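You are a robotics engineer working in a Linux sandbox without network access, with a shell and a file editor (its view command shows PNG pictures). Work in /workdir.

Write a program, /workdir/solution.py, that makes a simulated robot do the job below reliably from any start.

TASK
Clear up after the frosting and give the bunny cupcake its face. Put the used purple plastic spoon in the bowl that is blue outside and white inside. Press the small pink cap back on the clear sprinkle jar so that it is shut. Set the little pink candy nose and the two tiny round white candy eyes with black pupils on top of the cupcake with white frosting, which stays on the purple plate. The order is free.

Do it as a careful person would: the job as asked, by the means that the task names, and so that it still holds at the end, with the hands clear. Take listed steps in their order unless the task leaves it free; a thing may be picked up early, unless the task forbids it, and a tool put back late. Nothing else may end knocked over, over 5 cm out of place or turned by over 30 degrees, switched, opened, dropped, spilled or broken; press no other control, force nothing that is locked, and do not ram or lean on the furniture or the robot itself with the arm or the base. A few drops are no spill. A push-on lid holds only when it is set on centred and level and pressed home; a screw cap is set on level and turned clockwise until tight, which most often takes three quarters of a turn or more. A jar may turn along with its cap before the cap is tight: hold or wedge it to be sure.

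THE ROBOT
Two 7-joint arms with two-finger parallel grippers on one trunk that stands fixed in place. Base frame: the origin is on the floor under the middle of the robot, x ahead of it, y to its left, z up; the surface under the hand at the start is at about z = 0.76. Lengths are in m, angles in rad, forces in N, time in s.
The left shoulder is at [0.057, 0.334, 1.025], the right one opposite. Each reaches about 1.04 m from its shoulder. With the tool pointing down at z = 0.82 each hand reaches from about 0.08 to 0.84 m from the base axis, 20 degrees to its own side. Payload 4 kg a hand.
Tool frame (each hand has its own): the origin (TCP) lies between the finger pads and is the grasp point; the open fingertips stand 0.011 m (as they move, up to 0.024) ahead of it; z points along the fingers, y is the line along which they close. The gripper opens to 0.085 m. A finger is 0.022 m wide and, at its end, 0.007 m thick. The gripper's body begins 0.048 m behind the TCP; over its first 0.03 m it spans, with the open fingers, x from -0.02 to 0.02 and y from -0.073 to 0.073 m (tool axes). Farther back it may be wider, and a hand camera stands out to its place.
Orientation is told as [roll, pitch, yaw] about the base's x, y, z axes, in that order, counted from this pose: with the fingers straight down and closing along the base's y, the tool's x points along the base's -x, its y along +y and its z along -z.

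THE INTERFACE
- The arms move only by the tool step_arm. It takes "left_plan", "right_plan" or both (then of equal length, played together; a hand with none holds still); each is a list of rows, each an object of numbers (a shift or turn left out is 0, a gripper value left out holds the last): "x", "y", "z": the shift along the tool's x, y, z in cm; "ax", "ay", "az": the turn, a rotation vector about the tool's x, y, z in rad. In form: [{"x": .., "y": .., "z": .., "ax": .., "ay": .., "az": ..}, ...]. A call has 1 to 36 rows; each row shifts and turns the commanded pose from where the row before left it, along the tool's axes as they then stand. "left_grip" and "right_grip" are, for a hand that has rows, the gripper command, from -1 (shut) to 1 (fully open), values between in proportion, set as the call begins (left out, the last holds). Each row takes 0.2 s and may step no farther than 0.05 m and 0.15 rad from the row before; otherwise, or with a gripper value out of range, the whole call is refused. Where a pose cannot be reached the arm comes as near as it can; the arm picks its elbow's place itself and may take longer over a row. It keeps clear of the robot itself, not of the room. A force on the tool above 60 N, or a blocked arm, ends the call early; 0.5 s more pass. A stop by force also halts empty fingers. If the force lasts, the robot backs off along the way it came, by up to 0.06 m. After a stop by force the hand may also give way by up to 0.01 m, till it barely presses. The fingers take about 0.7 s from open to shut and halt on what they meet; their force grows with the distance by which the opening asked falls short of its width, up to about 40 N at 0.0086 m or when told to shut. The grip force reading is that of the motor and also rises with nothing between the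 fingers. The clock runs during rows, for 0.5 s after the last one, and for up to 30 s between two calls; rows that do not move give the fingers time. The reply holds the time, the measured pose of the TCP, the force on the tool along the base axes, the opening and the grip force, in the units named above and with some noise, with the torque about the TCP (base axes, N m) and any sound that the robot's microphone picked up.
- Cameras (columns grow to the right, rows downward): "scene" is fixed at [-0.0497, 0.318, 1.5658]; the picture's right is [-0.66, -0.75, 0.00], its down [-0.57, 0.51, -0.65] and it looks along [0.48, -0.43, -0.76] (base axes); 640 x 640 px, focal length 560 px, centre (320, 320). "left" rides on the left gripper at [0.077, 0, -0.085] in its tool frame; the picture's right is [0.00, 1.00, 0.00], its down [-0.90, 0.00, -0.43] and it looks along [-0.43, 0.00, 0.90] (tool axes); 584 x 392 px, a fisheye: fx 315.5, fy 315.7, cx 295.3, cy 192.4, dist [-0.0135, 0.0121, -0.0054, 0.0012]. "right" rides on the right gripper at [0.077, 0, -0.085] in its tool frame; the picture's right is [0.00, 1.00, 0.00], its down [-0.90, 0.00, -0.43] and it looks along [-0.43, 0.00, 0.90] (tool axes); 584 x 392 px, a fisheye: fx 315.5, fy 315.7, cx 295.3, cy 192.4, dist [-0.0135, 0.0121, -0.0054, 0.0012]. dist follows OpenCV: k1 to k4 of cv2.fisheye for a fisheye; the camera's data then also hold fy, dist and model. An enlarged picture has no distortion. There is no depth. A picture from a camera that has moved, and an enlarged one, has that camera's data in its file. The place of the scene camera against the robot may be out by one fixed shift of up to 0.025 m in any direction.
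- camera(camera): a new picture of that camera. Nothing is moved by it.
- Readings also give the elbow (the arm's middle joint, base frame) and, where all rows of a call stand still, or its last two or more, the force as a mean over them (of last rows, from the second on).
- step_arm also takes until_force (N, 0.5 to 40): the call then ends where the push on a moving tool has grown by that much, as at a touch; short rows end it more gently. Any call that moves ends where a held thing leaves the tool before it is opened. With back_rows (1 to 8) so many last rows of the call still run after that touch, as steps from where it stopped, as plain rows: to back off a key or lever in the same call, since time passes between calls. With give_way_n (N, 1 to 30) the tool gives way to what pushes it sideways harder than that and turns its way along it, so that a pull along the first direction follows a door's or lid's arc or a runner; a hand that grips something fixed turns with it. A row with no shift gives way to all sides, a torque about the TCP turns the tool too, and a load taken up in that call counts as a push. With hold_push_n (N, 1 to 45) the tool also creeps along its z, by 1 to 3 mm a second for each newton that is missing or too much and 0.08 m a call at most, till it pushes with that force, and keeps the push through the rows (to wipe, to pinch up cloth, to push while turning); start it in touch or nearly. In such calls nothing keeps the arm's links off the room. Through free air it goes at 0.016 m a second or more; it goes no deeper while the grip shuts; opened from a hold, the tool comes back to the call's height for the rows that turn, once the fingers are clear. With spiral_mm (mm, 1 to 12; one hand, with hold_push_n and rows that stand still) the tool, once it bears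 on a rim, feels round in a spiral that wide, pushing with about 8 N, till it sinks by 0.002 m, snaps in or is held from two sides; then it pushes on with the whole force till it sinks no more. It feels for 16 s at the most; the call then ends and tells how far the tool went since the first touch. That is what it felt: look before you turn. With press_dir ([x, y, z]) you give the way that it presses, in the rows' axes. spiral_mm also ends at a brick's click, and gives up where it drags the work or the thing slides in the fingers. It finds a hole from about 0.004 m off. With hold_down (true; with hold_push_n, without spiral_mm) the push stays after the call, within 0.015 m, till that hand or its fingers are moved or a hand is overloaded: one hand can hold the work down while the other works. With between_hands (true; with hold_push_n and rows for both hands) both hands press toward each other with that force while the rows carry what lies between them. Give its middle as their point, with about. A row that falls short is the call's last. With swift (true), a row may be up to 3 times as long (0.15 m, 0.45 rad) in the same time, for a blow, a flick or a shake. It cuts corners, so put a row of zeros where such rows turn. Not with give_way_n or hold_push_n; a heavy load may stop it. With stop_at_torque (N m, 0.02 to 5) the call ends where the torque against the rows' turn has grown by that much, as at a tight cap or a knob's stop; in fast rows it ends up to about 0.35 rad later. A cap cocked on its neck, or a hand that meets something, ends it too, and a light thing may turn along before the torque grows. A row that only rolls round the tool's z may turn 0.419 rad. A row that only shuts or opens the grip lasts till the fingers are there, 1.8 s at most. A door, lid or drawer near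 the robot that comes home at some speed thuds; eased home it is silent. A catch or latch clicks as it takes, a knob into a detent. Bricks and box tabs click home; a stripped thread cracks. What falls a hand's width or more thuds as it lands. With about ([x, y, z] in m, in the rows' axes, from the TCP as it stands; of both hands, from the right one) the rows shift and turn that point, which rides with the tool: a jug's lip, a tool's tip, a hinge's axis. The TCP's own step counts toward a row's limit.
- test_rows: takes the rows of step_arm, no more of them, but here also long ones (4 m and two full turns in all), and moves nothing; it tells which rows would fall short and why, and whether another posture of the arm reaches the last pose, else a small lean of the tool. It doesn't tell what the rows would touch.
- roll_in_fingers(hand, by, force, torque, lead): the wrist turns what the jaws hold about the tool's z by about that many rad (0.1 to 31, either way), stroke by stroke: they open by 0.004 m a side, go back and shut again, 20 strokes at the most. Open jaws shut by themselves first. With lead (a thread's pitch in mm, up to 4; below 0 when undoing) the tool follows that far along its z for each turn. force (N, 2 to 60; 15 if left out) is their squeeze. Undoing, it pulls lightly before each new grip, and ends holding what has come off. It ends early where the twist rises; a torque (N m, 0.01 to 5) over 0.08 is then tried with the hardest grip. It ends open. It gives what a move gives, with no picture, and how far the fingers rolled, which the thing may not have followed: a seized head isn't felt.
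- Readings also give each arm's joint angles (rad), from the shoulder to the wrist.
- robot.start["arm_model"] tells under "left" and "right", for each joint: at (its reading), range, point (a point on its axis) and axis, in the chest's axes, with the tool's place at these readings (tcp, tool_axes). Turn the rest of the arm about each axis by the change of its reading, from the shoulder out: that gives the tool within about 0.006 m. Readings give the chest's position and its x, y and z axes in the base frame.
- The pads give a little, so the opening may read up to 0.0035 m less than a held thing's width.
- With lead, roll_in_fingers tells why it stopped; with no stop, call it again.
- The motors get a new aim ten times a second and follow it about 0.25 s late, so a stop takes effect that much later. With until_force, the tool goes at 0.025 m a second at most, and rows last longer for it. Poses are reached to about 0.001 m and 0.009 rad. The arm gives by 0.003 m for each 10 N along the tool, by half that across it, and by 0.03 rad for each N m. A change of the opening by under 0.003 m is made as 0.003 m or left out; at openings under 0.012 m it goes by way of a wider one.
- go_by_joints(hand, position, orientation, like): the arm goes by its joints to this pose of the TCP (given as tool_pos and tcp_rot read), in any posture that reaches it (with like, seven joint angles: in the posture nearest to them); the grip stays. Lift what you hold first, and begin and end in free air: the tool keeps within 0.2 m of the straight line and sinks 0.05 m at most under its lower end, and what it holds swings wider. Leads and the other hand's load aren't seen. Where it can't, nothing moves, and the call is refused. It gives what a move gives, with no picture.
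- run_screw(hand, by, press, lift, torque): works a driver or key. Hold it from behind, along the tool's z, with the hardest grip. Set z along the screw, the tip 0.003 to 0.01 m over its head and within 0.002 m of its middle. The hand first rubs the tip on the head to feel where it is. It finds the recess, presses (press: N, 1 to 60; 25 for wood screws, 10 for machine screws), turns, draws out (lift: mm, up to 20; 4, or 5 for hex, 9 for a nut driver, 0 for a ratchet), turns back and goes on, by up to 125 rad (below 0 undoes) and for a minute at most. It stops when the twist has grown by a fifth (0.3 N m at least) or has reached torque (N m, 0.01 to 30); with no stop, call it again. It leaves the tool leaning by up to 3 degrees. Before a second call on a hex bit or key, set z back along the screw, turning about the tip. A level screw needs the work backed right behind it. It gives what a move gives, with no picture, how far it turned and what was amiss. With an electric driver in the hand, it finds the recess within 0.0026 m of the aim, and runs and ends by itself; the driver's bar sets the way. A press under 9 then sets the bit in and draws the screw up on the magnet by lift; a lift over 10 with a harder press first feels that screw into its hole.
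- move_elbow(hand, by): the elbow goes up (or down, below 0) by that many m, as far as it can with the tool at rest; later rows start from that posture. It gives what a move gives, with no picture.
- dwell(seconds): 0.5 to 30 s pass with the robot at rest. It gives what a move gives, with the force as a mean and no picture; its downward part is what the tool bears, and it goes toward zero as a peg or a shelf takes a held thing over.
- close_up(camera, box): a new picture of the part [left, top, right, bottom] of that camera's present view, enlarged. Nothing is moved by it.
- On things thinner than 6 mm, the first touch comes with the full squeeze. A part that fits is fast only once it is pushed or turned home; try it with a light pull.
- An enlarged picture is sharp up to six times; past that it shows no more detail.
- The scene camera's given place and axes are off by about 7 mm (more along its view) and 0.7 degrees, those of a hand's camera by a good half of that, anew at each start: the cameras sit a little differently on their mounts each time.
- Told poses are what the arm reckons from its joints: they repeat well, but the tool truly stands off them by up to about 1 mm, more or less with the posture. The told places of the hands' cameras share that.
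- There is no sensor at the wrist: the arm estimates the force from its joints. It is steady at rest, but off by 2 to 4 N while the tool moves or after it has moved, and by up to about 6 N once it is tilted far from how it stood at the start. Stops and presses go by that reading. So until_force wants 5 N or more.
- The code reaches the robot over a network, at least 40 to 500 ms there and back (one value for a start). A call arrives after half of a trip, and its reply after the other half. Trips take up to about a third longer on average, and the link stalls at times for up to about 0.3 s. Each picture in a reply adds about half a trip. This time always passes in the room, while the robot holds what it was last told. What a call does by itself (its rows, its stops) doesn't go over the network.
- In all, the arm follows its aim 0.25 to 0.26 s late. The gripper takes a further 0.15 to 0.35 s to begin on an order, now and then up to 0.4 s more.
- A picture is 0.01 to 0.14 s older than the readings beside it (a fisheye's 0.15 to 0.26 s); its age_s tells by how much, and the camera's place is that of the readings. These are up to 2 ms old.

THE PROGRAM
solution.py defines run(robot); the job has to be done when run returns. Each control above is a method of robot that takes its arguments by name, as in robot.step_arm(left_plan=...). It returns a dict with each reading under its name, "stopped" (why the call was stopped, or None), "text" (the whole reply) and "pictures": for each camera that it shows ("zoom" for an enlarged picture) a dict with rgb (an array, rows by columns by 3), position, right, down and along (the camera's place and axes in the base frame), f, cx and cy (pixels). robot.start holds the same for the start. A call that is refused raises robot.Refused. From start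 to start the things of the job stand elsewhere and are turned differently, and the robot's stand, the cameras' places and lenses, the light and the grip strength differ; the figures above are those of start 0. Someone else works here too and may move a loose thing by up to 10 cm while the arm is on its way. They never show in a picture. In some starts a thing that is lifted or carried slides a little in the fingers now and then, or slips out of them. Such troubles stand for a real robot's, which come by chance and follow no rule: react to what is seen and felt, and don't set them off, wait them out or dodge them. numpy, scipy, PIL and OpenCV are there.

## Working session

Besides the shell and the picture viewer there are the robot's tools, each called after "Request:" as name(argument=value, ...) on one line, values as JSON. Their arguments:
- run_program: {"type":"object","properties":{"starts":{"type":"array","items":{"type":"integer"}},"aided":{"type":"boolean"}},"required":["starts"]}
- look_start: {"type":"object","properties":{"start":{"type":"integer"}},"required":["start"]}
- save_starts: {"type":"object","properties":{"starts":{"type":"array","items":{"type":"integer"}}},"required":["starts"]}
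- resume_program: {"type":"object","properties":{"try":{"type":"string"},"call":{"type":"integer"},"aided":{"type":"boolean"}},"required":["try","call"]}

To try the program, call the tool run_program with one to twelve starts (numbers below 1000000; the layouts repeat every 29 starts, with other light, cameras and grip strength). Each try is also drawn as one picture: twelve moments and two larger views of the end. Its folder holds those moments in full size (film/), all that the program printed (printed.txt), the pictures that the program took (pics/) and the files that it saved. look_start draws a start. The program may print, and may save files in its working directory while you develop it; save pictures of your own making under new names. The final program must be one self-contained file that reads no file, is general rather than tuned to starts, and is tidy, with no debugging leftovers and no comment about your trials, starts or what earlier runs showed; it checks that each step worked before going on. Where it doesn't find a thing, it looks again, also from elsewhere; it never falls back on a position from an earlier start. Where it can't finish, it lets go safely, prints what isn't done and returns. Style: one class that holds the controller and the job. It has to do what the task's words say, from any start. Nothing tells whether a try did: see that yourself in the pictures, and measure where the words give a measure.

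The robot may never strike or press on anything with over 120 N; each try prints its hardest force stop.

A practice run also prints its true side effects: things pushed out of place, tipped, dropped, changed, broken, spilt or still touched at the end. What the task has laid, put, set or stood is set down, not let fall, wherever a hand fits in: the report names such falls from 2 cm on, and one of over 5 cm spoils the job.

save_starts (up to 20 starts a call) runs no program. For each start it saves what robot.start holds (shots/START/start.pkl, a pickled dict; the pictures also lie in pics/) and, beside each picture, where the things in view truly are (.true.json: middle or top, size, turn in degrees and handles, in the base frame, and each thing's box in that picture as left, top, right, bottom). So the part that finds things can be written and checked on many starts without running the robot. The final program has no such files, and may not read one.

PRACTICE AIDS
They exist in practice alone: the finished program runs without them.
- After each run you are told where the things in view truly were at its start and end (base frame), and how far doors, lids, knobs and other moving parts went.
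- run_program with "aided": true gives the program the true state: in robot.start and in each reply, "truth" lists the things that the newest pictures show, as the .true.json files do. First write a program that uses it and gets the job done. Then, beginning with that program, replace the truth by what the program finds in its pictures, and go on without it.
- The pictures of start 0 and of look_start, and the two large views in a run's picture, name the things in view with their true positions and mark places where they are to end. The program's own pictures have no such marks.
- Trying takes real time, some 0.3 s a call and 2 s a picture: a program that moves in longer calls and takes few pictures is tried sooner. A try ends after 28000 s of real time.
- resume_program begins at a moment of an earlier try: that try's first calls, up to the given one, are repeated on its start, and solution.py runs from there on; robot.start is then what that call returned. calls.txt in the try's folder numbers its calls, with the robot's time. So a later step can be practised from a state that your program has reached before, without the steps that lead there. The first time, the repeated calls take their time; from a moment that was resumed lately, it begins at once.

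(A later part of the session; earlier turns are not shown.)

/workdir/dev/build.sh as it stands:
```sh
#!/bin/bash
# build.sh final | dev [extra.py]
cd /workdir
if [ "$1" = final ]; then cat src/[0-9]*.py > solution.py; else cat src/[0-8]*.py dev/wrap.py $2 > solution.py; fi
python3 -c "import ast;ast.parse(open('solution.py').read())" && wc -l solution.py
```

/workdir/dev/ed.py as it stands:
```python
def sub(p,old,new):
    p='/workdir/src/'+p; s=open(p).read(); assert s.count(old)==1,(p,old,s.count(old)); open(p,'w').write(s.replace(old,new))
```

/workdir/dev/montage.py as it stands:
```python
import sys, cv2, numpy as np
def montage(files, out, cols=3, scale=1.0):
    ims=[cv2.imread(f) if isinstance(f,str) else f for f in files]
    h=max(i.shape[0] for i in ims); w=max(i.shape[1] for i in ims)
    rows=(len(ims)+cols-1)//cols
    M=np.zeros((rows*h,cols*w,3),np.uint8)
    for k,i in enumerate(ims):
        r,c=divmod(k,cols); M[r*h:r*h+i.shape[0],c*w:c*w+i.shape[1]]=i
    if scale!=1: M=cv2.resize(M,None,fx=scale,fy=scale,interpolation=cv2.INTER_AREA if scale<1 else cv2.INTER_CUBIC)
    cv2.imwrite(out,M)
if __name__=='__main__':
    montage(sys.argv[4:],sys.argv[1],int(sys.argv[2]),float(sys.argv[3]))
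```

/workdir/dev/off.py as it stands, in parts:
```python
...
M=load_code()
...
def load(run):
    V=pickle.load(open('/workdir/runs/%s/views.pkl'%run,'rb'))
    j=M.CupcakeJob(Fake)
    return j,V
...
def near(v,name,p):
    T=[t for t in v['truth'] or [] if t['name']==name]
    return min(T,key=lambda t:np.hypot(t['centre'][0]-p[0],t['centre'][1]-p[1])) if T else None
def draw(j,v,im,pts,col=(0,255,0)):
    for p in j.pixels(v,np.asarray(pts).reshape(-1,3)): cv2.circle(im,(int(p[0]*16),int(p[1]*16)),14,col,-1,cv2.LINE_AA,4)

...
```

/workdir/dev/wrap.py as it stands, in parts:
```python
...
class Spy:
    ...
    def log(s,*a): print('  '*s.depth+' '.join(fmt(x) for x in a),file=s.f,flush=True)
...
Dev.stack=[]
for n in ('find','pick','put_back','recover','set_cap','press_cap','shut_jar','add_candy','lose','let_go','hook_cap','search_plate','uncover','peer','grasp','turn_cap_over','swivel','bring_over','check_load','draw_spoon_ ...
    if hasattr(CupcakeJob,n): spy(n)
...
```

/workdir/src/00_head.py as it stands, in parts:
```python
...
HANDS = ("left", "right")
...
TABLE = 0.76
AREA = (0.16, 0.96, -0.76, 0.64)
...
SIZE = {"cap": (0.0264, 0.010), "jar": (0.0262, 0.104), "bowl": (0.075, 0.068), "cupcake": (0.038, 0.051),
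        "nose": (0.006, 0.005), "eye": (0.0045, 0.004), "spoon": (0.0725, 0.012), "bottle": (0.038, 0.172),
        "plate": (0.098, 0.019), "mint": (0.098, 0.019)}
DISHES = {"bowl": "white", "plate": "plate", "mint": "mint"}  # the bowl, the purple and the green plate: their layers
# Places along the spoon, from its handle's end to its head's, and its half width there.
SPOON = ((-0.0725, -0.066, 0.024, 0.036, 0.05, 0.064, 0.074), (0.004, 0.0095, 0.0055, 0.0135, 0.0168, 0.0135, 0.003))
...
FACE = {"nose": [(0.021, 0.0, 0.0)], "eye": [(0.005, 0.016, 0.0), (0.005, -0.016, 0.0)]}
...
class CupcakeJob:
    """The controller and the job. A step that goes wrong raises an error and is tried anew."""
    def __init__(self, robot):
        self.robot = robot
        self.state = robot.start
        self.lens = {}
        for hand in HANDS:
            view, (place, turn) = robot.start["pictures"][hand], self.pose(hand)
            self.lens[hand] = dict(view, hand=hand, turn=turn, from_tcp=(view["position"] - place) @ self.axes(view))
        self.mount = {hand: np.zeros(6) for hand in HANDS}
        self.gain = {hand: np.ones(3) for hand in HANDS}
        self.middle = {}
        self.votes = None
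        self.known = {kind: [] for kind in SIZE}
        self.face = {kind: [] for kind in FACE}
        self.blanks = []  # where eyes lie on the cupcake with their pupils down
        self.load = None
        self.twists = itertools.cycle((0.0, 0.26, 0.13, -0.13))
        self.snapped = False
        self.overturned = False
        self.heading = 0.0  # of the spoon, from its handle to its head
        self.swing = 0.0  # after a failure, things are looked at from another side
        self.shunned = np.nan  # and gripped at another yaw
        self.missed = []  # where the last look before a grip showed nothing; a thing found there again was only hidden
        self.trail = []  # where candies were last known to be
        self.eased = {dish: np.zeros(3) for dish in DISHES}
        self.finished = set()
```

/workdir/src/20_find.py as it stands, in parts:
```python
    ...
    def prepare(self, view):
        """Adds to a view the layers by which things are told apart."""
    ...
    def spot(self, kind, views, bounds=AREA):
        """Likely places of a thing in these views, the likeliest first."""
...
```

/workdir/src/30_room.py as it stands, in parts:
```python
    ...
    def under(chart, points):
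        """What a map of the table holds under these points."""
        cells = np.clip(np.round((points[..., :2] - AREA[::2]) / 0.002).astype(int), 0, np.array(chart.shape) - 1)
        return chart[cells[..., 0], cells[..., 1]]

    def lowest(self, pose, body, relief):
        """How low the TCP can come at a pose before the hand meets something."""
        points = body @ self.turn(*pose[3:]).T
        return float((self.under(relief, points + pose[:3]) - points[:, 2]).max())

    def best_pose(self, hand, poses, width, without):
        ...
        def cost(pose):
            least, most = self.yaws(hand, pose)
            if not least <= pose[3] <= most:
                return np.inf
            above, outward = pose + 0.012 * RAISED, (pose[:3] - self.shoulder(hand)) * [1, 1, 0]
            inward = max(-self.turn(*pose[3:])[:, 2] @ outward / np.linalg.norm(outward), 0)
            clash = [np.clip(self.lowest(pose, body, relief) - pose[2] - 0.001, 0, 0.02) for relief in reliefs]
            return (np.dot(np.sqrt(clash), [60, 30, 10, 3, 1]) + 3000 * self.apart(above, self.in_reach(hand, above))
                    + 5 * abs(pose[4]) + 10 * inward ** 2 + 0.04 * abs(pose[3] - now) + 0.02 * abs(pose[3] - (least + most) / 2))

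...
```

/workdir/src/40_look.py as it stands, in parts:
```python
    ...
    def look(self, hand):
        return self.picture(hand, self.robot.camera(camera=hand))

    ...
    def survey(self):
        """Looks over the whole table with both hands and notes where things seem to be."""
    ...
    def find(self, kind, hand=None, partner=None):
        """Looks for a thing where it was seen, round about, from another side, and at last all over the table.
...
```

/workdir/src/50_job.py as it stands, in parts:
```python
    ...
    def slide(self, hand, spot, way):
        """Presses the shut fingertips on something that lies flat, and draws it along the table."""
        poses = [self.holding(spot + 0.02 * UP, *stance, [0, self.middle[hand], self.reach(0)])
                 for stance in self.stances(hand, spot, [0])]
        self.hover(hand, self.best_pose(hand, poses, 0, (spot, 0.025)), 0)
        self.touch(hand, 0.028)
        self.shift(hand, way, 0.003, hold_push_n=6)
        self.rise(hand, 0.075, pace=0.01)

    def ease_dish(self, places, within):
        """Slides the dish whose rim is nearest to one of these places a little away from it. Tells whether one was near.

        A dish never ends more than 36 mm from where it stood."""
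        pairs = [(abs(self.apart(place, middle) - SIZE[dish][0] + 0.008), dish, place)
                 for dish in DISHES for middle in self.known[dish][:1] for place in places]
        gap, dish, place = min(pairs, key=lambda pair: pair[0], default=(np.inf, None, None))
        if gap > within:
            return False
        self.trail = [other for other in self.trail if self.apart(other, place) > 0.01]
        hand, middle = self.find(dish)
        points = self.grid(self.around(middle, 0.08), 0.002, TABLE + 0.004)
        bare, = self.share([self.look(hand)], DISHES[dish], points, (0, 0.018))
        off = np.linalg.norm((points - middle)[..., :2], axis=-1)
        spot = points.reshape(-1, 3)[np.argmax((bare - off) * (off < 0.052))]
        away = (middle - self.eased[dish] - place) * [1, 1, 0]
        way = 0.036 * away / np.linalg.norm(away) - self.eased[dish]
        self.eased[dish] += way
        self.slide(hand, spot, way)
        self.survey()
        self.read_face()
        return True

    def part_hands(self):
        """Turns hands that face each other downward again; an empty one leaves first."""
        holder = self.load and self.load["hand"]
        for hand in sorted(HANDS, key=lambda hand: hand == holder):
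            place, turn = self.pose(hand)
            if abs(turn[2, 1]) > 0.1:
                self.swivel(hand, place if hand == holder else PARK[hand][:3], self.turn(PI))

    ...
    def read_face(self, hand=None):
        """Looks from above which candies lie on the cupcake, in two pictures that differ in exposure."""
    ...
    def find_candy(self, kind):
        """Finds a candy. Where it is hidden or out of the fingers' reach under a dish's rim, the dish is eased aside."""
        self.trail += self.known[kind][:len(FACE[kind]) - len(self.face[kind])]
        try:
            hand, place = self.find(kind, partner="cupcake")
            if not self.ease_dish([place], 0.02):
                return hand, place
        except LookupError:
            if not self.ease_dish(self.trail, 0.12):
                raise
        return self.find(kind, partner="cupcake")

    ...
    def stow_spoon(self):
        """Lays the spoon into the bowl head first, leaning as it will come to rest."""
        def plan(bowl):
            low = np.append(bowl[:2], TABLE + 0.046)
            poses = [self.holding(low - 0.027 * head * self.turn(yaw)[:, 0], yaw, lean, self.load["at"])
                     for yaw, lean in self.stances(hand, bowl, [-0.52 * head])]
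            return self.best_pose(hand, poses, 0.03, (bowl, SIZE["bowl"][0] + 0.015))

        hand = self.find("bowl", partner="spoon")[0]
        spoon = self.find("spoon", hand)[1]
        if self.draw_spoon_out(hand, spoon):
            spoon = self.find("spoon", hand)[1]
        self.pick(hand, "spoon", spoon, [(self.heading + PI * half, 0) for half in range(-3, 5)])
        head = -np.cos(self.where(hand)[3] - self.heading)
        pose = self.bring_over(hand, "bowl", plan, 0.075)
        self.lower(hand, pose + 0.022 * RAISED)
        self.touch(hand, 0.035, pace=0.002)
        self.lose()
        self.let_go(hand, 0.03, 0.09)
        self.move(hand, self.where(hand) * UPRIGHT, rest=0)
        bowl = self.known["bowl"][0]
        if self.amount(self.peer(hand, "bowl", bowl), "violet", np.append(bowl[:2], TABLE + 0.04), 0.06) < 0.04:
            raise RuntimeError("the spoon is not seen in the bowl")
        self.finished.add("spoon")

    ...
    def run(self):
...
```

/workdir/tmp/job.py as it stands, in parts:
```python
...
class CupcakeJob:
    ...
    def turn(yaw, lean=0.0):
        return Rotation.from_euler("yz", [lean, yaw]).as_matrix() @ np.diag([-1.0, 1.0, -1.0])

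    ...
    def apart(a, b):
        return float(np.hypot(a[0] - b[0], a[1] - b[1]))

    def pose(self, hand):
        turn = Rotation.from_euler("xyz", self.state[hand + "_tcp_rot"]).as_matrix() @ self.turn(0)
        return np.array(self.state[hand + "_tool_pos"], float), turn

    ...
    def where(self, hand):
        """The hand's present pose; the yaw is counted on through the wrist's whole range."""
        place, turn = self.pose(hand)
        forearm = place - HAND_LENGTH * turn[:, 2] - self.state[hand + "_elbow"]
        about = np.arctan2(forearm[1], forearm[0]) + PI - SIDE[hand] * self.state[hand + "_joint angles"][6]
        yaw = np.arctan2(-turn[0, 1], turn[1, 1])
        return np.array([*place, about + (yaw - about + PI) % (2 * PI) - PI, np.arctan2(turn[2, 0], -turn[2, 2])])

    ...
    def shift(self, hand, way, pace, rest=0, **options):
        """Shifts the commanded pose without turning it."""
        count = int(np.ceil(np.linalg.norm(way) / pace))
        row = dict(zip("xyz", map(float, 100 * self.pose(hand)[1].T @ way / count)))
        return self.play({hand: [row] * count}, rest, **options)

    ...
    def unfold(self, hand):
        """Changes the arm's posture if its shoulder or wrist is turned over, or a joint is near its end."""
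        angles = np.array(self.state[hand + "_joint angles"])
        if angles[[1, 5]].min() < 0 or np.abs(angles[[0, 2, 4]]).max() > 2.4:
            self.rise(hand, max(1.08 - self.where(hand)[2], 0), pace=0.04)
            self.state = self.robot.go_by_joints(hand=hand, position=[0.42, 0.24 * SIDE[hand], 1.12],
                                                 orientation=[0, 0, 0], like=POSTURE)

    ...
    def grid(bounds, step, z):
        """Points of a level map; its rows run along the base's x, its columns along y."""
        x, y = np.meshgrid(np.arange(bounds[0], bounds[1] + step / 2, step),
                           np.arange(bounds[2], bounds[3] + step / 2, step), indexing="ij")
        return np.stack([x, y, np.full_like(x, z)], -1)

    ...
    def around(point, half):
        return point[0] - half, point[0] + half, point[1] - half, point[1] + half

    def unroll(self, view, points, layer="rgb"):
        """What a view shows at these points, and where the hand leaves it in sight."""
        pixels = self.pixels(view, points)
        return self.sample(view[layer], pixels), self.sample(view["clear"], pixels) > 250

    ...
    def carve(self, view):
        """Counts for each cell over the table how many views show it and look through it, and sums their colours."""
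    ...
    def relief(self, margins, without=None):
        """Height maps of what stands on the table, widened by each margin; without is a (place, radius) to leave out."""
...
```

Request:
run_program(starts=[2,6,18,12], aided=true)

```text
start 2: the program ran to its end; ended at 412 s after 196 calls; force stops 0; side effects: none; picture: runs/036_start2/film.png
truly, at the start (base frame, m): plastic spoon middle [0.396, -0.376, 0.766], turned -75.0 degrees; cereal bowl middle [0.56, -0.25, 0.794], turned 90.0 degrees; sprinkle jar middle [0.394, 0.26, 0.812], turned -150.0 degrees; candy nose middle [0.374, -0.217, 0.762], turned 90.0 degrees; frosted cupcake middle [0.397, -0.081, 0.789]; jar cap middle [0.43, 0.14, 0.765], turned 90.0 degrees; sugar bunny ear middle [0.437, -0.139, 0.765], turned 114.0 degrees; liquorice whisker middle [0.373, -0.143, 0.764], turned 150.0 degrees; plastic plate middle [0.395, -0.1, 0.77], turned 93.0 degrees; liquorice whisker middle [0.361, -0.118, 0.764], turned 120.0 degrees; sugar bunny ear middle [0.449, -0.112, 0.765], turned 98.0 degrees; liquorice whisker middle [0.34, -0.094, 0.764], turned 90.0 degrees; golden syrup bottle flip lid middle [0.62, 0.4, 0.931], turned to -0.0 degrees (shut 0.0, open 150.0); plastic spoon middle [0.455, 0.375, 0.766], turned -174.0 degrees; golden syrup bottle middle [0.62, 0.4, 0.843], turned 110.0 degrees
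truly, at the end (base frame, m): plastic spoon middle [0.396, -0.376, 0.766], turned -75.0 degrees; cereal bowl middle [0.56, -0.25, 0.794], turned 90.0 degrees; sprinkle jar middle [0.394, 0.26, 0.812], turned -150.0 degrees; candy nose middle [0.421, -0.081, 0.811], turned 96.0 degrees; frosted cupcake middle [0.4, -0.08, 0.789]; candy eye middle [0.405, -0.097, 0.813], turned -9.0 degrees; candy eye middle [0.407, -0.064, 0.812], turned 157.0 degrees; plain cupcake in a blue case middle [0.39, 0.555, 0.801]; golden syrup bottle flip lid middle [0.62, 0.4, 0.931], turned to -0.0 degrees (shut 0.0, open 150.0); plastic spoon middle [0.455, 0.375, 0.766], turned -174.0 degrees; plain cupcake in a pink case middle [0.499, 0.63, 0.801]; cooling rack middle [0.5, 0.59, 0.769], turned -180.0 degrees; golden syrup bottle middle [0.62, 0.4, 0.843], turned 110.0 degrees; plain cupcake in a yellow case middle [0.609, 0.551, 0.802]; turntable platter middle [0.665, -0.53, 0.823], turned to 0.0 degrees (shut 0.0, open 360.0); liquorice whisker middle [0.376, -0.141, 0.764], turned 150.0 degrees
truly, parts that move: golden syrup bottle flip lid turns from 0 (shut) to 150 (open) degrees: -0 at the start, -0 to -0 on the way, -0 at the end; turntable platter turns from 0 (shut) to 360 (open) degrees: 0 at the start, 0 to 0 on the way, 0 at the end
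stage plate {'bowl': (0.04279167633369313, 1), 'plate': (0.02199684648148291, 0)} 0.086 candy 0

start 6: the program ran to its end; ended at 321 s after 172 calls; force stops 0; side effects: none; picture: runs/036_start6/film.png
truly, at the start (base frame, m): plastic spoon middle [0.381, -0.454, 0.766], turned -122.0 degrees; cereal bowl middle [0.515, -0.276, 0.794], turned 90.0 degrees; sprinkle jar middle [0.615, 0.217, 0.812], turned -84.0 degrees; candy nose middle [0.488, -0.096, 0.762], turned -45.0 degrees; frosted cupcake middle [0.352, -0.107, 0.789]; jar cap middle [0.43, 0.19, 0.765], turned 90.0 degrees; sugar bunny ear middle [0.392, -0.165, 0.765], turned 114.0 degrees; sugar bunny ear middle [0.404, -0.138, 0.765], turned 98.0 degrees; plastic plate middle [0.35, -0.126, 0.77], turned 93.0 degrees; liquorice whisker middle [0.328, -0.169, 0.764], turned 150.0 degrees; liquorice whisker middle [0.316, -0.144, 0.764], turned 120.0 degrees; liquorice whisker middle [0.296, -0.12, 0.764], turned 90.0 degrees; plastic spoon middle [0.41, 0.349, 0.766], turned -174.0 degrees; golden syrup bottle flip lid middle [0.62, 0.45, 0.931], turned to -0.0 degrees (shut 0.0, open 150.0); golden syrup bottle middle [0.62, 0.45, 0.843], turned 110.0 degrees
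truly, at the end (base frame, m): plastic spoon middle [0.381, -0.454, 0.766], turned -122.0 degrees; cereal bowl middle [0.515, -0.26, 0.794], turned 91.0 degrees; sprinkle jar middle [0.615, 0.217, 0.812], turned -84.0 degrees; candy nose middle [0.374, -0.108, 0.811], turned -43.0 degrees; frosted cupcake middle [0.352, -0.107, 0.789]; candy eye middle [0.357, -0.091, 0.812], turned -40.0 degrees; candy eye middle [0.357, -0.124, 0.813], turned 42.0 degrees; plain cupcake in a blue case middle [0.39, 0.605, 0.801]; golden syrup bottle flip lid middle [0.62, 0.45, 0.931], turned to -0.0 degrees (shut 0.0, open 150.0); plastic spoon middle [0.41, 0.349, 0.766], turned -174.0 degrees; golden syrup bottle middle [0.62, 0.45, 0.843], turned 110.0 degrees; cooling rack middle [0.5, 0.64, 0.769], turned -180.0 degrees; plain cupcake in a pink case middle [0.499, 0.68, 0.801]; turntable platter middle [0.665, -0.48, 0.823], turned to 0.0 degrees (shut 0.0, open 360.0); jar cap middle [0.43, 0.19, 0.765], turned 90.0 degrees; cake turntable middle [0.665, -0.48, 0.786], turned 90.0 degrees
truly, parts that move: golden syrup bottle flip lid turns from 0 (shut) to 150 (open) degrees: -0 at the start, -0 to -0 on the way, -0 at the end; turntable platter turns from 0 (shut) to 360 (open) degrees: 0 at the start, 0 to 0 on the way, 0 at the end
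stage bowl {'bowl': (0.054077777080077175, 1), 'plate': (0.04321791578700249, 0)} 0.078 candy 1

start 18: the program ran to its end; ended at 346 s after 164 calls; force stops 0; side effects: none; picture: runs/036_start18/film.png
truly, at the start (base frame, m): plastic spoon middle [0.419, -0.435, 0.766], turned -56.0 degrees; cereal bowl middle [0.565, -0.248, 0.794], turned -172.0 degrees; sprinkle jar middle [0.648, 0.114, 0.812], turned -117.0 degrees; candy nose middle [0.651, -0.041, 0.762], turned 64.0 degrees; frosted cupcake middle [0.424, -0.031, 0.789]; candy eye middle [0.687, 0.001, 0.762], turned 132.0 degrees; candy eye middle [0.545, -0.051, 0.762], turned -156.0 degrees; jar cap middle [0.43, 0.19, 0.765], turned 90.0 degrees; liquorice whisker middle [0.4, -0.093, 0.764], turned 150.0 degrees; sugar bunny ear middle [0.464, -0.089, 0.765], turned 114.0 degrees; golden syrup bottle flip lid middle [0.62, 0.45, 0.931], turned to -0.0 degrees (shut 0.0, open 150.0); plastic plate middle [0.422, -0.05, 0.77], turned 93.0 degrees; sugar bunny ear middle [0.476, -0.062, 0.765], turned 98.0 degrees; liquorice whisker middle [0.367, -0.044, 0.764], turned 90.0 degrees; plastic spoon middle [0.482, 0.425, 0.766], turned -174.0 degrees; golden syrup bottle middle [0.62, 0.45, 0.843], turned 110.0 degrees
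truly, at the end (base frame, m): plastic spoon middle [0.419, -0.435, 0.766], turned -56.0 degrees; cereal bowl middle [0.565, -0.248, 0.794], turned -172.0 degrees; sprinkle jar middle [0.648, 0.114, 0.812], turned -117.0 degrees; candy nose middle [0.461, -0.029, 0.811], turned 62.0 degrees; frosted cupcake middle [0.44, -0.03, 0.789]; candy eye middle [0.446, -0.048, 0.813], turned 31.0 degrees; candy eye middle [0.444, -0.015, 0.812], turned -38.0 degrees; plastic spoon middle [0.482, 0.425, 0.766], turned -174.0 degrees; cooling rack middle [0.5, 0.64, 0.769], turned -180.0 degrees; plain cupcake in a pink case middle [0.499, 0.68, 0.801]; turntable platter middle [0.665, -0.48, 0.823], turned to 0.0 degrees (shut 0.0, open 360.0); cake turntable middle [0.665, -0.48, 0.786], turned 90.0 degrees; jar cap middle [0.43, 0.19, 0.765], turned 90.0 degrees
truly, parts that move: golden syrup bottle flip lid turns from 0 (shut) to 150 (open) degrees: -0 at the start, -0 to -0 on the way, -0 at the end; turntable platter turns from 0 (shut) to 360 (open) degrees: 0 at the start, 0 to 0 on the way, 0 at the end
stage plate {'bowl': (0.12338324549837344, 1), 'plate': (0.025215919868916553, 1)} 0.1 candy 1

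start 12: the program ran to its end; ended at 477 s after 209 calls; force stops 0; side effects: none; picture: runs/036_start12/film.png
truly, at the start (base frame, m): plastic spoon middle [0.437, -0.433, 0.766], turned -29.0 degrees; cereal bowl middle [0.381, -0.28, 0.794], turned -179.0 degrees; sprinkle jar middle [0.766, 0.168, 0.812], turned -121.0 degrees; candy nose middle [0.562, -0.085, 0.762], turned 59.0 degrees; frosted cupcake middle [0.352, -0.075, 0.789]; candy eye middle [0.477, -0.196, 0.762], turned 143.0 degrees; jar cap middle [0.43, 0.19, 0.765], turned 90.0 degrees; sugar bunny ear middle [0.392, -0.133, 0.765], turned 114.0 degrees; sugar bunny ear middle [0.404, -0.106, 0.765], turned 98.0 degrees; liquorice whisker middle [0.328, -0.137, 0.764], turned 150.0 degrees; plastic plate middle [0.35, -0.094, 0.77], turned 93.0 degrees; liquorice whisker middle [0.316, -0.112, 0.764], turned 120.0 degrees; liquorice whisker middle [0.295, -0.088, 0.764], turned 90.0 degrees; golden syrup bottle flip lid middle [0.62, 0.45, 0.931], turned to -0.0 degrees (shut 0.0, open 150.0); plastic spoon middle [0.41, 0.381, 0.766], turned -174.0 degrees; sponge middle [0.735, -0.049, 0.776]
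truly, at the end (base frame, m): plastic spoon middle [0.437, -0.433, 0.766], turned -29.0 degrees; cereal bowl middle [0.378, -0.3, 0.794], turned -168.0 degrees; sprinkle jar middle [0.766, 0.168, 0.812], turned -121.0 degrees; candy nose middle [0.376, -0.075, 0.81], turned 64.0 degrees; frosted cupcake middle [0.352, -0.075, 0.789]; candy eye middle [0.358, -0.06, 0.812], turned 160.0 degrees; candy eye middle [0.355, -0.092, 0.813], turned -142.0 degrees; plain cupcake in a blue case middle [0.39, 0.605, 0.801]; golden syrup bottle flip lid middle [0.62, 0.45, 0.931], turned to -0.0 degrees (shut 0.0, open 150.0); plastic spoon middle [0.41, 0.381, 0.766], turned -174.0 degrees; golden syrup bottle middle [0.62, 0.45, 0.843], turned 110.0 degrees; cooling rack middle [0.5, 0.64, 0.769], turned -180.0 degrees; plain cupcake in a pink case middle [0.499, 0.68, 0.801]; plain cupcake in a yellow case middle [0.609, 0.601, 0.802]; turntable platter middle [0.665, -0.48, 0.823], turned to 0.0 degrees (shut 0.0, open 360.0); jar cap middle [0.43, 0.19, 0.765], turned 90.0 degrees
truly, parts that move: golden syrup bottle flip lid turns from 0 (shut) to 150 (open) degrees: -0 at the start, -0 to -0 on the way, -0 at the end; turntable platter turns from 0 (shut) to 360 (open) degrees: 0 at the start, 0 to 0 on the way, 0 at the end
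stage bowl {'bowl': (0.05403094534283005, 2), 'plate': (0.06565972765673089, 2)} 0.055 candy 2
```

```bash
cd /workdir/dev; for s in 2 6 18 12; do echo == $s; grep -n "STAGED\|ease_dish\|> slide\|!!\|^ *plate \|^ *bowl \|> pick" -A0 ../runs/036_start$s/log.txt | grep -v "^--" | cut -c1-150; done; sed -n '/STAGED/,$p' ../runs/036_start12/log.txt | grep "> slide" -A8 | cut -c1-150
```

```text
== 2
33:      bowl ([0.5604 -0.2499 0.8280])  
39:      plate ([0.3954 -0.0992 0.7760])  
41:> ease_dish ([0.4117 -0.0107 0.7760]) 0.0200
50:  > slide right [0.3902 -0.1346 0.7640] [-0.0059 -0.0335 0.0000]
83:      bowl ([0.5604 -0.2499 0.8280])  
89:      plate ([0.3909 -0.1300 0.7760])  
106:STAGED
191:      bowl ([0.5603 -0.2500 0.8280], [0.9444 0.1003 0.8280])  
197:      plate ([0.3909 -0.1299 0.7760])  
228:    !! LookupError the nose was not found
229:  > ease_dish ([0.3738 -0.2173 0.7630]) 0.1200
237:    > slide right [0.3884 -0.1690 0.7640] [0.0074 0.0352 0.0000]
270:      bowl ([0.5603 -0.2498 0.8280], [0.9448 0.0996 0.8280])  
276:      plate ([0.3986 -0.0976 0.7760])  
301:  > pick right nose [0.3738 -0.2173 0.7625]
354:  > ease_dish ([0.5819 -0.1286 0.7620]) 0.0200
355:  > pick right eye [0.5819 -0.1286 0.7620]
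415:  > ease_dish ([0.5308 -0.1367 0.7620]) 0.0200
416:  > pick right eye [0.5308 -0.1367 0.7620]
== 6
33:      bowl ([0.5145 -0.2755 0.8280])  
39:      plate ([0.3497 -0.1248 0.7760])  
41:> ease_dish ([0.5184 -0.3424 0.8280]) 0.0200
50:  > slide right [0.5140 -0.2747 0.7640] [-0.0031 0.0510 0.0000]
83:      bowl ([0.5113 -0.2258 0.8280])  
89:      plate ([0.3492 -0.1243 0.7760])  
106:STAGED
130:  > ease_dish ([0.4858 -0.0953 0.7625]) 0.0200
131:  > pick right nose [0.4858 -0.0953 0.7625]
210:  > ease_dish ([0.5301 0.0303 0.7620]) 0.0200
211:  > pick left eye [0.5301 0.0303 0.7620]
295:  > ease_dish ([0.5062 -0.1478 0.7620]) 0.0200
303:    > slide right [0.5111 -0.2272 0.7640] [0.0022 -0.0359 0.0000]
336:      bowl ([0.5140 -0.2594 0.8280])  
342:      plate ([0.3497 -0.1248 0.7760])  
371:  > pick right eye [0.5053 -0.1466 0.7620]
== 18
33:      bowl ([0.5654 -0.2485 0.8280])  
39:      plate ([0.4221 -0.0495 0.7760])  
41:> ease_dish ([0.3321 -0.0482 0.7760]) 0.0200
50:  > slide right [0.4170 -0.0864 0.7640] [0.0232 -0.0008 0.0000]
83:      bowl ([0.5654 -0.2487 0.8280])  
89:      plate ([0.4441 -0.0495 0.7760])  
106:STAGED
130:  > ease_dish ([0.6510 -0.0429 0.7625]) 0.0200
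131:  > pick right nose [0.6510 -0.0429 0.7625]
182:  > ease_dish ([0.5456 -0.0522 0.7620]) 0.0200
190:    > slide right [0.4396 -0.0939 0.7640] [-0.0360 0.0008 0.0000]
223:      bowl ([0.5655 -0.2487 0.8280])  
229:      plate ([0.4403 -0.0493 0.7760])  
256:  > pick right eye [0.5449 -0.0521 0.7620]
336:  > ease_dish ([0.6870 0.0013 0.7620]) 0.0200
337:  > pick left eye [0.6870 0.0013 0.7620]
== 12
33:      bowl ([0.3792 -0.2797 0.8280])  
39:      plate ([0.3500 -0.0921 0.7760])  
41:> ease_dish ([0.3284 -0.3235 0.8280]) 0.0200
50:  > slide right [0.3806 -0.2799 0.7640] [0.0563 0.0481 -0.0000]
83:      bowl ([0.4350 -0.2337 0.8280])  
89:      plate ([0.3487 -0.0901 0.7760])  
106:STAGED
130:  > ease_dish ([0.5610 -0.0852 0.7625]) 0.0200
131:  > pick right nose [0.5610 -0.0852 0.7625]
184:  > ease_dish ([0.4837 0.0312 0.7620]) 0.0200
185:  > pick left eye [0.4837 0.0312 0.7620]
344:      bowl ([0.4351 -0.2337 0.8280])  
350:      plate ([0.3488 -0.0902 0.7760])  
352:    !! LookupError the eye was not found
353:  > ease_dish ([0.5624 -0.0843 0.7630], [0.4836 0.0319 0.7620], [0.4769 -0.1955 0.7620], [0.4769 -0.1955 0.7620]) 0.1200
362:    > slide right [0.4359 -0.2327 0.7640] [-0.0267 -0.0242 0.0000]
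396:      bowl ([0.4093 -0.2587 0.8280])  
402:      plate ([0.3498 -0.0912 0.7760])  
431:  > pick right eye [0.4763 -0.1957 0.7620]
    > slide right [0.4359 -0.2327 0.7640] [-0.0267 -0.0242 0.0000]
      < best_pose [0.4355 -0.2330 0.8079 5.3873 0.0000] cpu0.1
      #149 r t341.1 n36 [0.4354 -0.2324 0.8587] F [-0.2, -1.2, 0.2] w 0.0000 g23.7
      #150 r t342.6 n3 [0.4350 -0.2327 0.8592] F [-0.5, -0.8, 0.2] w 0.0000 g23.6
      #151 r t346.3 n14 [0.4357 -0.2334 0.8071] F [0.4, -0.2, 0.4] w 0.0000 g23.9
      #152 r t351.0 n28 [0.4356 -0.2333 0.7919] F [-0.8, -1.2, 1.5] w 0.0000 g23.4 stopped in row 19 (right hand): the force on the tool changed by as
      #153 r t354.3 n12 [0.4101 -0.2583 0.7917] F [-1.0, 0.2, 5.9] w 0.0000 g22.2
      #154 r t357.4 n11 [0.4089 -0.2579 0.8644] F [0.7, -0.4, -1.1] w 0.0000 g23.3
    > survey
```

```bash
cd /workdir/dev; sed -n '182,200p' ../runs/036_start18/log.txt | cut -c1-150; sed -n '50,57p' ../runs/036_start18/log.txt | cut -c1-150;  python3 - <<'E'
from off import *
V=pickle.load(open('/workdir/runs/036_start12/views.pkl','rb'))['views']; last=None
for i,v in enumerate(V):
    for t in v['truth']:
        if t['name']=='cereal bowl' and (last is None or np.linalg.norm(np.array(t['centre'])-last)>0.002): last=np.array(t['centre']); print(i,v['call'],v['tag'],t['centre'],t['yaw'],t['tilt'])
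E
sed -n '431,470p' ../runs/036_start12/log.txt | cut -c1-150
```

```text
  > ease_dish ([0.5456 -0.0522 0.7620]) 0.0200
    > find plate
      > peer right plate [0.4441 -0.0495 0.7760] 0.0000
        #77 r t165.9 n9 [0.4084 -0.0673 0.9198] F [-1.5, 1.3, 1.0] w 0.0853 g0.1
        #78 VIEW 39
      > measure right plate [0.4441 -0.0495 0.7760]
      < measure [0.4456 -0.0499 0.7760] ERR[plate] mm [-99.4   1.1] z 0.762 tilt 0 cpu0.0
    #79 VIEW 40
    > slide right [0.4396 -0.0939 0.7640] [-0.0360 0.0008 0.0000]
      < best_pose [0.4396 -0.0934 0.8079 3.1998 0.0000] cpu0.1
      #80 r t169.8 n10 [0.4388 -0.0931 0.8541] F [-0.3, -0.2, -0.4] w 0.0000 g26.8
      #81 r t173.2 n13 [0.4401 -0.0937 0.8085] F [0.3, 1.1, 0.6] w 0.0000 g27.1
      #82 r t178.3 n28 [0.4401 -0.0931 0.7894] F [-2.0, 2.1, 2.7] w 0.0000 g27.1 stopped in row 22 (right hand): the force on the tool changed by as m
      #83 r t181.5 n12 [0.4058 -0.0928 0.7893] F [0.7, 1.0, 5.9] w 0.0000 g27.0
      #84 r t184.5 n11 [0.4037 -0.0930 0.8621] F [-1.2, 1.3, 1.6] w 0.0000 g26.6
    > survey
      #85 l t186.2 n5 [0.3613 0.4799 1.0399] F [0.4, -1.8, -1.5] w 0.0847 g0.1
      #85 r t186.2 n5 [0.4044 -0.0933 1.0000] F [-0.9, 2.4, -1.1] w 0.0000 g26.6
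      #86 l t190.4 n17 [0.5200 0.4003 1.0307] F [0.9, -2.2, -1.1] w 0.0847 g0.1
  > slide right [0.4170 -0.0864 0.7640] [0.0232 -0.0008 0.0000]
    < best_pose [0.4175 -0.0865 0.8079 1.5487 0.0000] cpu0.1
    #25 r t60.0 n9 [0.4179 -0.0859 0.8426] F [-2.0, 1.6, 0.6] w 0.0000 g27.3
    #26 r t62.8 n10 [0.4167 -0.0865 0.8081] F [-2.0, 2.2, 1.3] w 0.0000 g27.9
    #27 r t68.5 n28 [0.4172 -0.0867 0.7867] F [-0.7, 1.7, 1.5] w 0.0000 g24.9 stopped in row 25 (right hand): the force on the tool changed by as much
    #28 r t70.9 n8 [0.4396 -0.0867 0.7868] F [-2.7, 0.6, 4.6] w 0.0000 g24.9
    #29 r t73.9 n11 [0.4402 -0.0872 0.8594] F [-1.9, 2.3, 1.7] w 0.0000 g28.2
  > survey
0 4 survey [0.381, -0.28, 0.794] -179.0 0
14 32 ease_dish/survey [0.436, -0.234, 0.794] -178.0 0
77 157 add_candy/ease_dish/survey [0.411, -0.258, 0.794] -179.0 0
92 181 add_candy/pick/measure [0.411, -0.261, 0.807] 177.0 34
93 188 add_candy/pick/measure [0.378, -0.3, 0.794] -168.0 0
  > pick right eye [0.4763 -0.1957 0.7620]
    < best_pose [0.4768 -0.1955 0.7842 1.9594 0.0000] cpu0.2
    #179 r t410.8 n8 [0.4770 -0.1954 0.8723] F [0.0, -0.8, 0.0] w 0.0167 g0.1
    #180 r t414.7 n15 [0.4781 -0.1947 0.8180] F [2.2, -0.3, 1.6] w 0.0173 g0.1
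    > measure right eye [0.4763 -0.1957 0.7620]
      #181 VIEW 92
      < candies ([0.4764 -0.1956 0.7620]) ERR[eye] mm [-0.6  0.4] z 0.762 tilt 0 cpu0.0
    < measure [0.4764 -0.1956 0.7620] ERR[eye] mm [-0.6  0.4] z 0.762 tilt 0 cpu0.2
    > grasp right eye [0.4768 -0.1955 0.7842 1.9594 0.0000] 0.0078
      #182 r t417.4 n5 [0.4773 -0.1955 0.7979] F [-0.5, 1.0, 10.3] w 0.0167 g0.2
      #183 r t419.3 n5 [0.4751 -0.1958 0.7864] F [-0.1, -1.2, -0.1] w 0.0167 g0.1
      #184 r t421.2 n5 [0.4769 -0.1957 0.7913] F [0.0, -2.2, -0.3] w 0.0167 g0.1
      #185 r t423.9 n20 [0.4775 -0.1956 0.7843] F [-0.2, -1.0, 0.5] w 0.0167 g0.0 stopped in row 9 (right hand): the force on the tool changed by as m
      #186 r t426.0 n4 [0.4775 -0.1956 0.7845] F [0.0, -1.0, 0.8] w 0.0082 g0.5
    #187 r t428.9 n10 [0.4776 -0.1955 0.8173] F [0.2, 0.2, -1.1] w 0.0082 g0.1
    > measure right eye [0.4764 -0.1956 0.7620]
      #188 VIEW 93
      < candies ([0.4765 -0.1956 0.7620]) ERR[eye] mm [-0.5  0.4] z 0.762 tilt 0 cpu0.0
    < measure [0.4765 -0.1956 0.7620] ERR[eye] mm [-0.5  0.4] z 0.762 tilt 0 cpu0.2
    > lose
    > grasp right eye [0.4770 -0.1954 0.7842 1.9594 0.0000] 0.0077
      #189 r t431.6 n5 [0.4768 -0.1953 0.7936] F [-1.5, -0.3, 0.4] w 0.0180 g0.1
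      #190 r t433.3 n4 [0.4767 -0.1951 0.7916] F [-1.0, 0.0, 0.3] w 0.0180 g0.0
      #191 r t436.5 n20 [0.4770 -0.1953 0.7840] F [-0.7, -0.4, 0.9] w 0.0180 g0.2 stopped in row 12 (right hand): the force on the tool changed by as 
      #192 r t438.6 n4 [0.4770 -0.1953 0.7841] F [-0.5, -0.2, 0.8] w 0.0085 g0.1
      #193 r t440.7 n4 [0.4770 -0.1954 0.7842] F [-0.4, -0.3, 0.5] w 0.0153 g0.1
      #194 r t442.8 n4 [0.4770 -0.1954 0.7842] F [-0.5, -0.2, 0.5] w 0.0085 g0.1
      #195 r t444.9 n4 [0.4770 -0.1954 0.7842] F [-0.5, -0.2, 0.5] w 0.0153 g0.1
      #196 r t446.9 n4 [0.4770 -0.1954 0.7842] F [-0.4, -0.2, 0.5] w 0.0082 g2.6
    #197 r t449.8 n10 [0.4767 -0.1953 0.8165] F [0.1, -1.5, -0.4] w 0.0082 g2.4
    > measure right eye [0.4765 -0.1956 0.7620]
      #198 VIEW 94
      < candies () cpu0.0
      < candies () cpu0.0
    < measure None  cpu0.2
    > check_load
  > bring_over right cupcake 0.0180
    < best_pose [0.3578 -0.0595 0.8367 2.1638 0.0000] cpu0.1
    #199 r t456.4 n24 [0.3583 -0.0599 0.8678] F [0.6, -1.4, -1.2] w 0.0082 g2.8
    #200 r t458.6 n6 [0.3575 -0.0592 0.8541] F [-0.2, 0.0, 0.3] w 0.0082 g3.4
```

```bash
cd /workdir/dev; cat >> off.py <<'E'

def rebuilt(run,last):
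    """the job's state (votes, known) as it was at a view"""
    D=pickle.load(open('/workdir/runs/%s/views.pkl'%run,'rb')); j=M.CupcakeJob(Fake); j.mount,j.gain,j.middle=D['mount'],D['gain'],D['middle']
    V=D['views']; j.votes=np.zeros_like(D['votes'])
    S=[i for i,v in enumerate(V[:last+1]) if v['tag'].endswith('survey') and 'dist' in v][-10:]
    P=[j.prepare(dict(V[i])) for i in S]
    for v in P: j.carve(v)
    j.known={k:j.spot(k,P) if k in ('bowl','jar','cupcake','bottle') else [] for k in M.SIZE}
    for i in range(S[-1],last+1):
        if V[i]['tag'].endswith('peer'): j.carve(j.prepare(dict(V[i])))
    return j,V
def chart(j,rel,c,half=80,k=4):
    im=cv2.applyColorMap(np.clip((rel-M.TABLE)*2500,0,255).astype(np.uint8),cv2.COLORMAP_JET)
    m=np.round((c[:2]-M.AREA[::2])/0.002).astype(int); im=np.pad(im,((half,half),(half,half),(0,0)))[m[0]:m[0]+2*half,m[1]:m[1]+2*half].copy()
    im=cv2.resize(im,None,fx=k,fy=k,interpolation=0); cv2.circle(im,(half*k,half*k),2*k,(255,255,255),-1); return im
E
python3 - <<'E'
from off import *
j,V=rebuilt('036_start12',91); c=np.array([0.4763,-0.1957,0.762])
a=chart(j,j.relief([0.002],(c,0.0105))[0],c)
j2,V2=rebuilt('036_start18',40); v=j2.prepare(dict(V2[40])); im=v['rgb'][...,::-1].copy(); draw(j2,v,im,[[0.4396,-0.0939,0.764]])
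b=cv2.resize(im[:,100:492],(640,640))
cv2.imwrite('/workdir/tmp/m1.png',np.hstack([a,b]))
for i in (36,39,41,44,47,50,52): print(i,[(t['name'][:8],t['centre'],t['yaw']) for t in V2[i]['truth'] if 'whisk' in t['name']])
E
```

```text
36 [('liquoric', [0.389, -0.044, 0.764], 91.0), ('liquoric', [0.41, -0.068, 0.764], 121.0), ('liquoric', [0.422, -0.094, 0.764], 150.0)]
39 [('liquoric', [0.41, -0.068, 0.764], 121.0), ('liquoric', [0.389, -0.044, 0.764], 91.0), ('liquoric', [0.422, -0.094, 0.764], 150.0)]
41 [('liquoric', [0.406, -0.068, 0.764], 120.0), ('liquoric', [0.385, -0.044, 0.764], 91.0), ('liquoric', [0.388, -0.093, 0.764], 149.0)]
44 [('liquoric', [0.388, -0.093, 0.764], 149.0)]
47 [('liquoric', [0.388, -0.093, 0.764], 149.0), ('liquoric', [0.385, -0.044, 0.764], 91.0)]
50 [('liquoric', [0.406, -0.068, 0.764], 120.0), ('liquoric', [0.385, -0.044, 0.764], 91.0), ('liquoric', [0.388, -0.093, 0.764], 149.0)]
52 [('liquoric', [0.385, -0.044, 0.764], 91.0), ('liquoric', [0.406, -0.068, 0.764], 120.0), ('liquoric', [0.388, -0.093, 0.764], 149.0)]
```

View /workdir/tmp/m1.png

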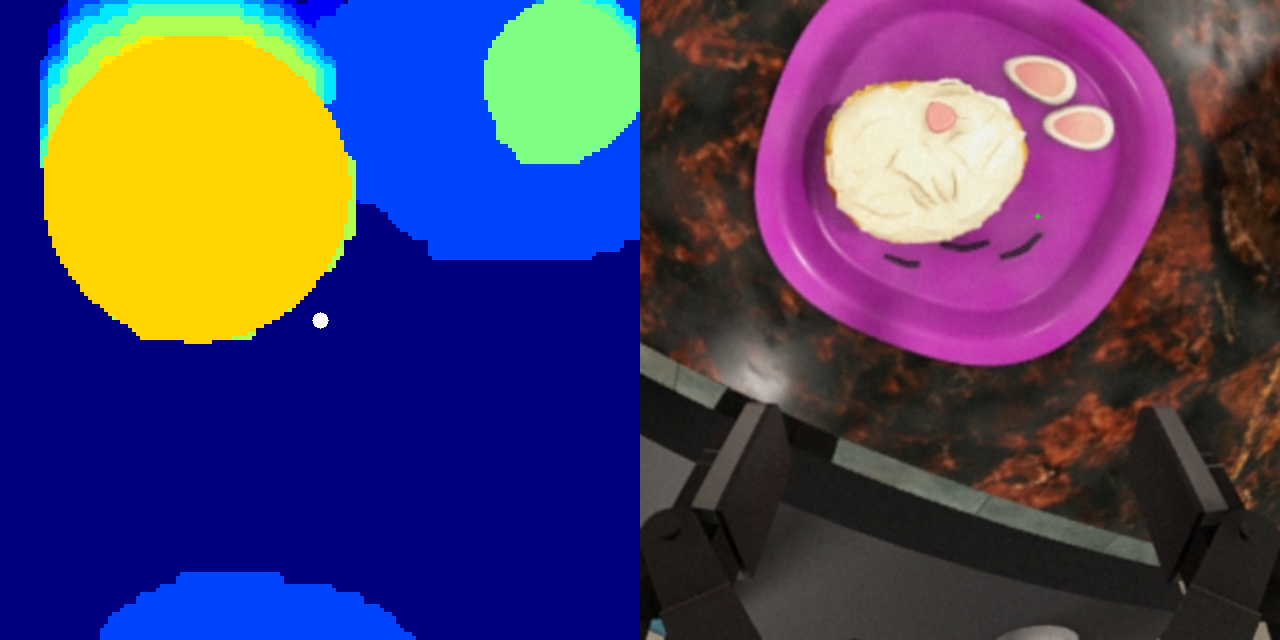

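```bash
cd /workdir/dev; python3 - <<'E'
from ed import sub
p='/workdir/src/50_job.py'; s=open(p).read()
a=s.index('    def ease_dish('); b=s.index('    def part_hands(')
s=s[:a]+'''    def move_dish(self, dish, offset):
        """Slides a dish, by a bare spot of its floor, till it stands this far from where it first stood."""
        hand, middle = self.find(dish)
        points = self.grid(self.around(middle, 0.075), 0.001, TABLE + 0.004)
        rgb = self.unroll(self.look(hand), points)[0].astype(float)
        off = np.linalg.norm((points - middle)[..., :2], axis=-1)
        usual = np.median(rgb[(off > 0.04) & (off < 0.06)], 0)
        bare = 0.001 * ndimage.distance_transform_edt(np.linalg.norm(rgb - usual, axis=-1) < 0.35 * np.linalg.norm(usual))
        merit = np.where(off < (0.002 if dish == "bowl" else 0.052), np.minimum(bare, 0.025) - 0.1 * off, -1)
        way = (self.stood.setdefault(dish, middle) + offset - middle) * [1, 1, 0]
        self.slide(hand, points.reshape(-1, 3)[np.argmax(merit)], way)
        self.survey()
        self.read_face()

    def ease_dish(self, places, within):
        """Slides the dish whose rim is nearest to one of these places away from it. Tells whether one was that near."""
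        pairs = [(max(inner - self.apart(place, middle), self.apart(place, middle) - outer), dish, place)
                 for dish, (inner, outer, _) in DISHES.items() for middle in self.known[dish][:1] for place in places]
        gap, dish, place = min(pairs, key=lambda pair: pair[0], default=(np.inf, None, None))
        if gap < within:
            self.trail = [other for other in self.trail if self.apart(other, place) > 0.01]
            middle = self.stood.get(dish, self.known[dish][0])
            self.move_dish(dish, DISHES[dish][2] * (middle - place) / self.apart(middle, place))
        return gap < within

'''+s[b:]
open(p,'w').write(s)
sub('00_head.py','''DISHES = {"bowl": "white", "plate": "plate", "mint": "mint"}  # the bowl, the purple and the green plate: their layers
''','''# For the bowl, the purple and the green plate: between which radii the rim keeps the hand off, and how far to slide it.
DISHES = {"bowl": (0.035, 0.1, 0.058), "plate": (0.07, 0.11, 0.038), "mint": (0.07, 0.11, 0.038)}
''')
sub('00_head.py','''        self.eased = {dish: np.zeros(3) for dish in DISHES}
''','''        self.stood = {}  # where the dishes that have been slid aside stood before
''')
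sub('50_job.py','self.ease_dish([place], 0.02)','self.ease_dish([place], 0)')
sub('50_job.py','self.ease_dish(self.trail, 0.12)','self.ease_dish(self.trail, 0.1)')
sub('50_job.py','''        hand = self.find("bowl", partner="spoon")[0]
''','''        if "bowl" in self.stood:
            self.move_dish("bowl", 0)
            del self.stood["bowl"]
        hand = self.find("bowl", partner="spoon")[0]
''')
sub('50_job.py','self.shift(hand, way, 0.003, hold_push_n=6)','self.shift(hand, way, 0.003, hold_push_n=6, until_force=14)')
sub('30_room.py','''            clash = [np.clip(self.lowest(pose, body, relief) - pose[2] - 0.001, 0, 0.02) for relief in reliefs]
            return (np.dot(np.sqrt(clash), [60, 30, 10, 3, 1]) + 3000''','''            points = pose[:3] + body @ self.turn(*pose[3:]).T
            depths = np.clip([self.under(relief, points) - points[:, 2] - 0.001 for relief in reliefs], 0, 0.02)
            clash = np.sqrt(depths.max(1)) + np.sqrt(depths.mean(1))
            return (clash @ [60, 30, 10, 3, 1] + 3000''')
E
sed -i "s/'ease_dish','slide'):/'move_dish','slide'):/" wrap.py
cat > x_stage.py <<'E'

def MAIN(job):
    for h in HANDS: job.unfold(h)
    job.survey(); job.finished|={'cap'}
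    candies=job.known['nose'][:1]+job.known['eye'][:2]
    gap={d:min((job.apart(c,job.known[d][0])-SIZE[d][0],i) for i,c in enumerate(candies)) for d in ('bowl','plate')}
    dish='bowl' if gap['bowl'][0]<0.06 and gap['plate'][0]>0.03 else 'plate'
    c=candies[gap[dish][1]]; m=job.known[dish][0]; u=(c-m)*[1,1,0]; r=np.linalg.norm(u); u/=r
    want={'bowl':0.05 if gap['plate'][0]>0.06 else 0.09,'plate':0.083 if gap['bowl'][0]<0.06 else 0.1}[dish]
    print('stage',dish,want,'candy',gap[dish][1])
    old={k:list(job.known[k]) for k in FACE}
    job.move_dish(dish,(r-want)*u); job.stood={}
    job.known.update(old)
    job.robot.log('STAGED')
    job.run()
E
./build.sh dev dev/x_stage.py
cat > tr.py <<'E'
# tr.py RUN(3 digits): every change of a thing's true place / tilt seen in the views
import sys,glob,pickle,numpy as np
SK=('candy','jar cap')
for d in sorted(glob.glob('/workdir/runs/%s_start*'%sys.argv[1])):
    V=pickle.load(open(d+'/views.pkl','rb'))['views']; seen=[]; print(d.split('/')[-1])
    for i,v in enumerate(V):
        used=set()
        for t in v['truth'] or []:
            if t['name'].startswith(SK): continue
            c=np.array(t['centre']); C=[(np.linalg.norm(c-o['c']),k) for k,o in enumerate(seen) if o['n']==t['name'] and k not in used]
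            if not C or (min(C)[0]>0.2 or i<10 and min(C)[0]>0.004): seen.append(dict(n=t['name'],c=c,t=t.get('tilt') or 0)); used.add(len(seen)-1); continue
            e,k=min(C); used.add(k); o=seen[k]
            if (e>0.004 or abs((t.get('tilt') or 0)-o['t'])>3) and not any(w in t['name'] for w in ('ear','whisker')):
                print('   v%d #%d %s: %s %.0f mm tilt %s'%(i,v['call'],v['tag'][-32:],t['name'],e*1000,t.get('tilt')))
                o['c']=c; o['t']=t.get('tilt') or 0
E
```

```text
1485 solution.py
```

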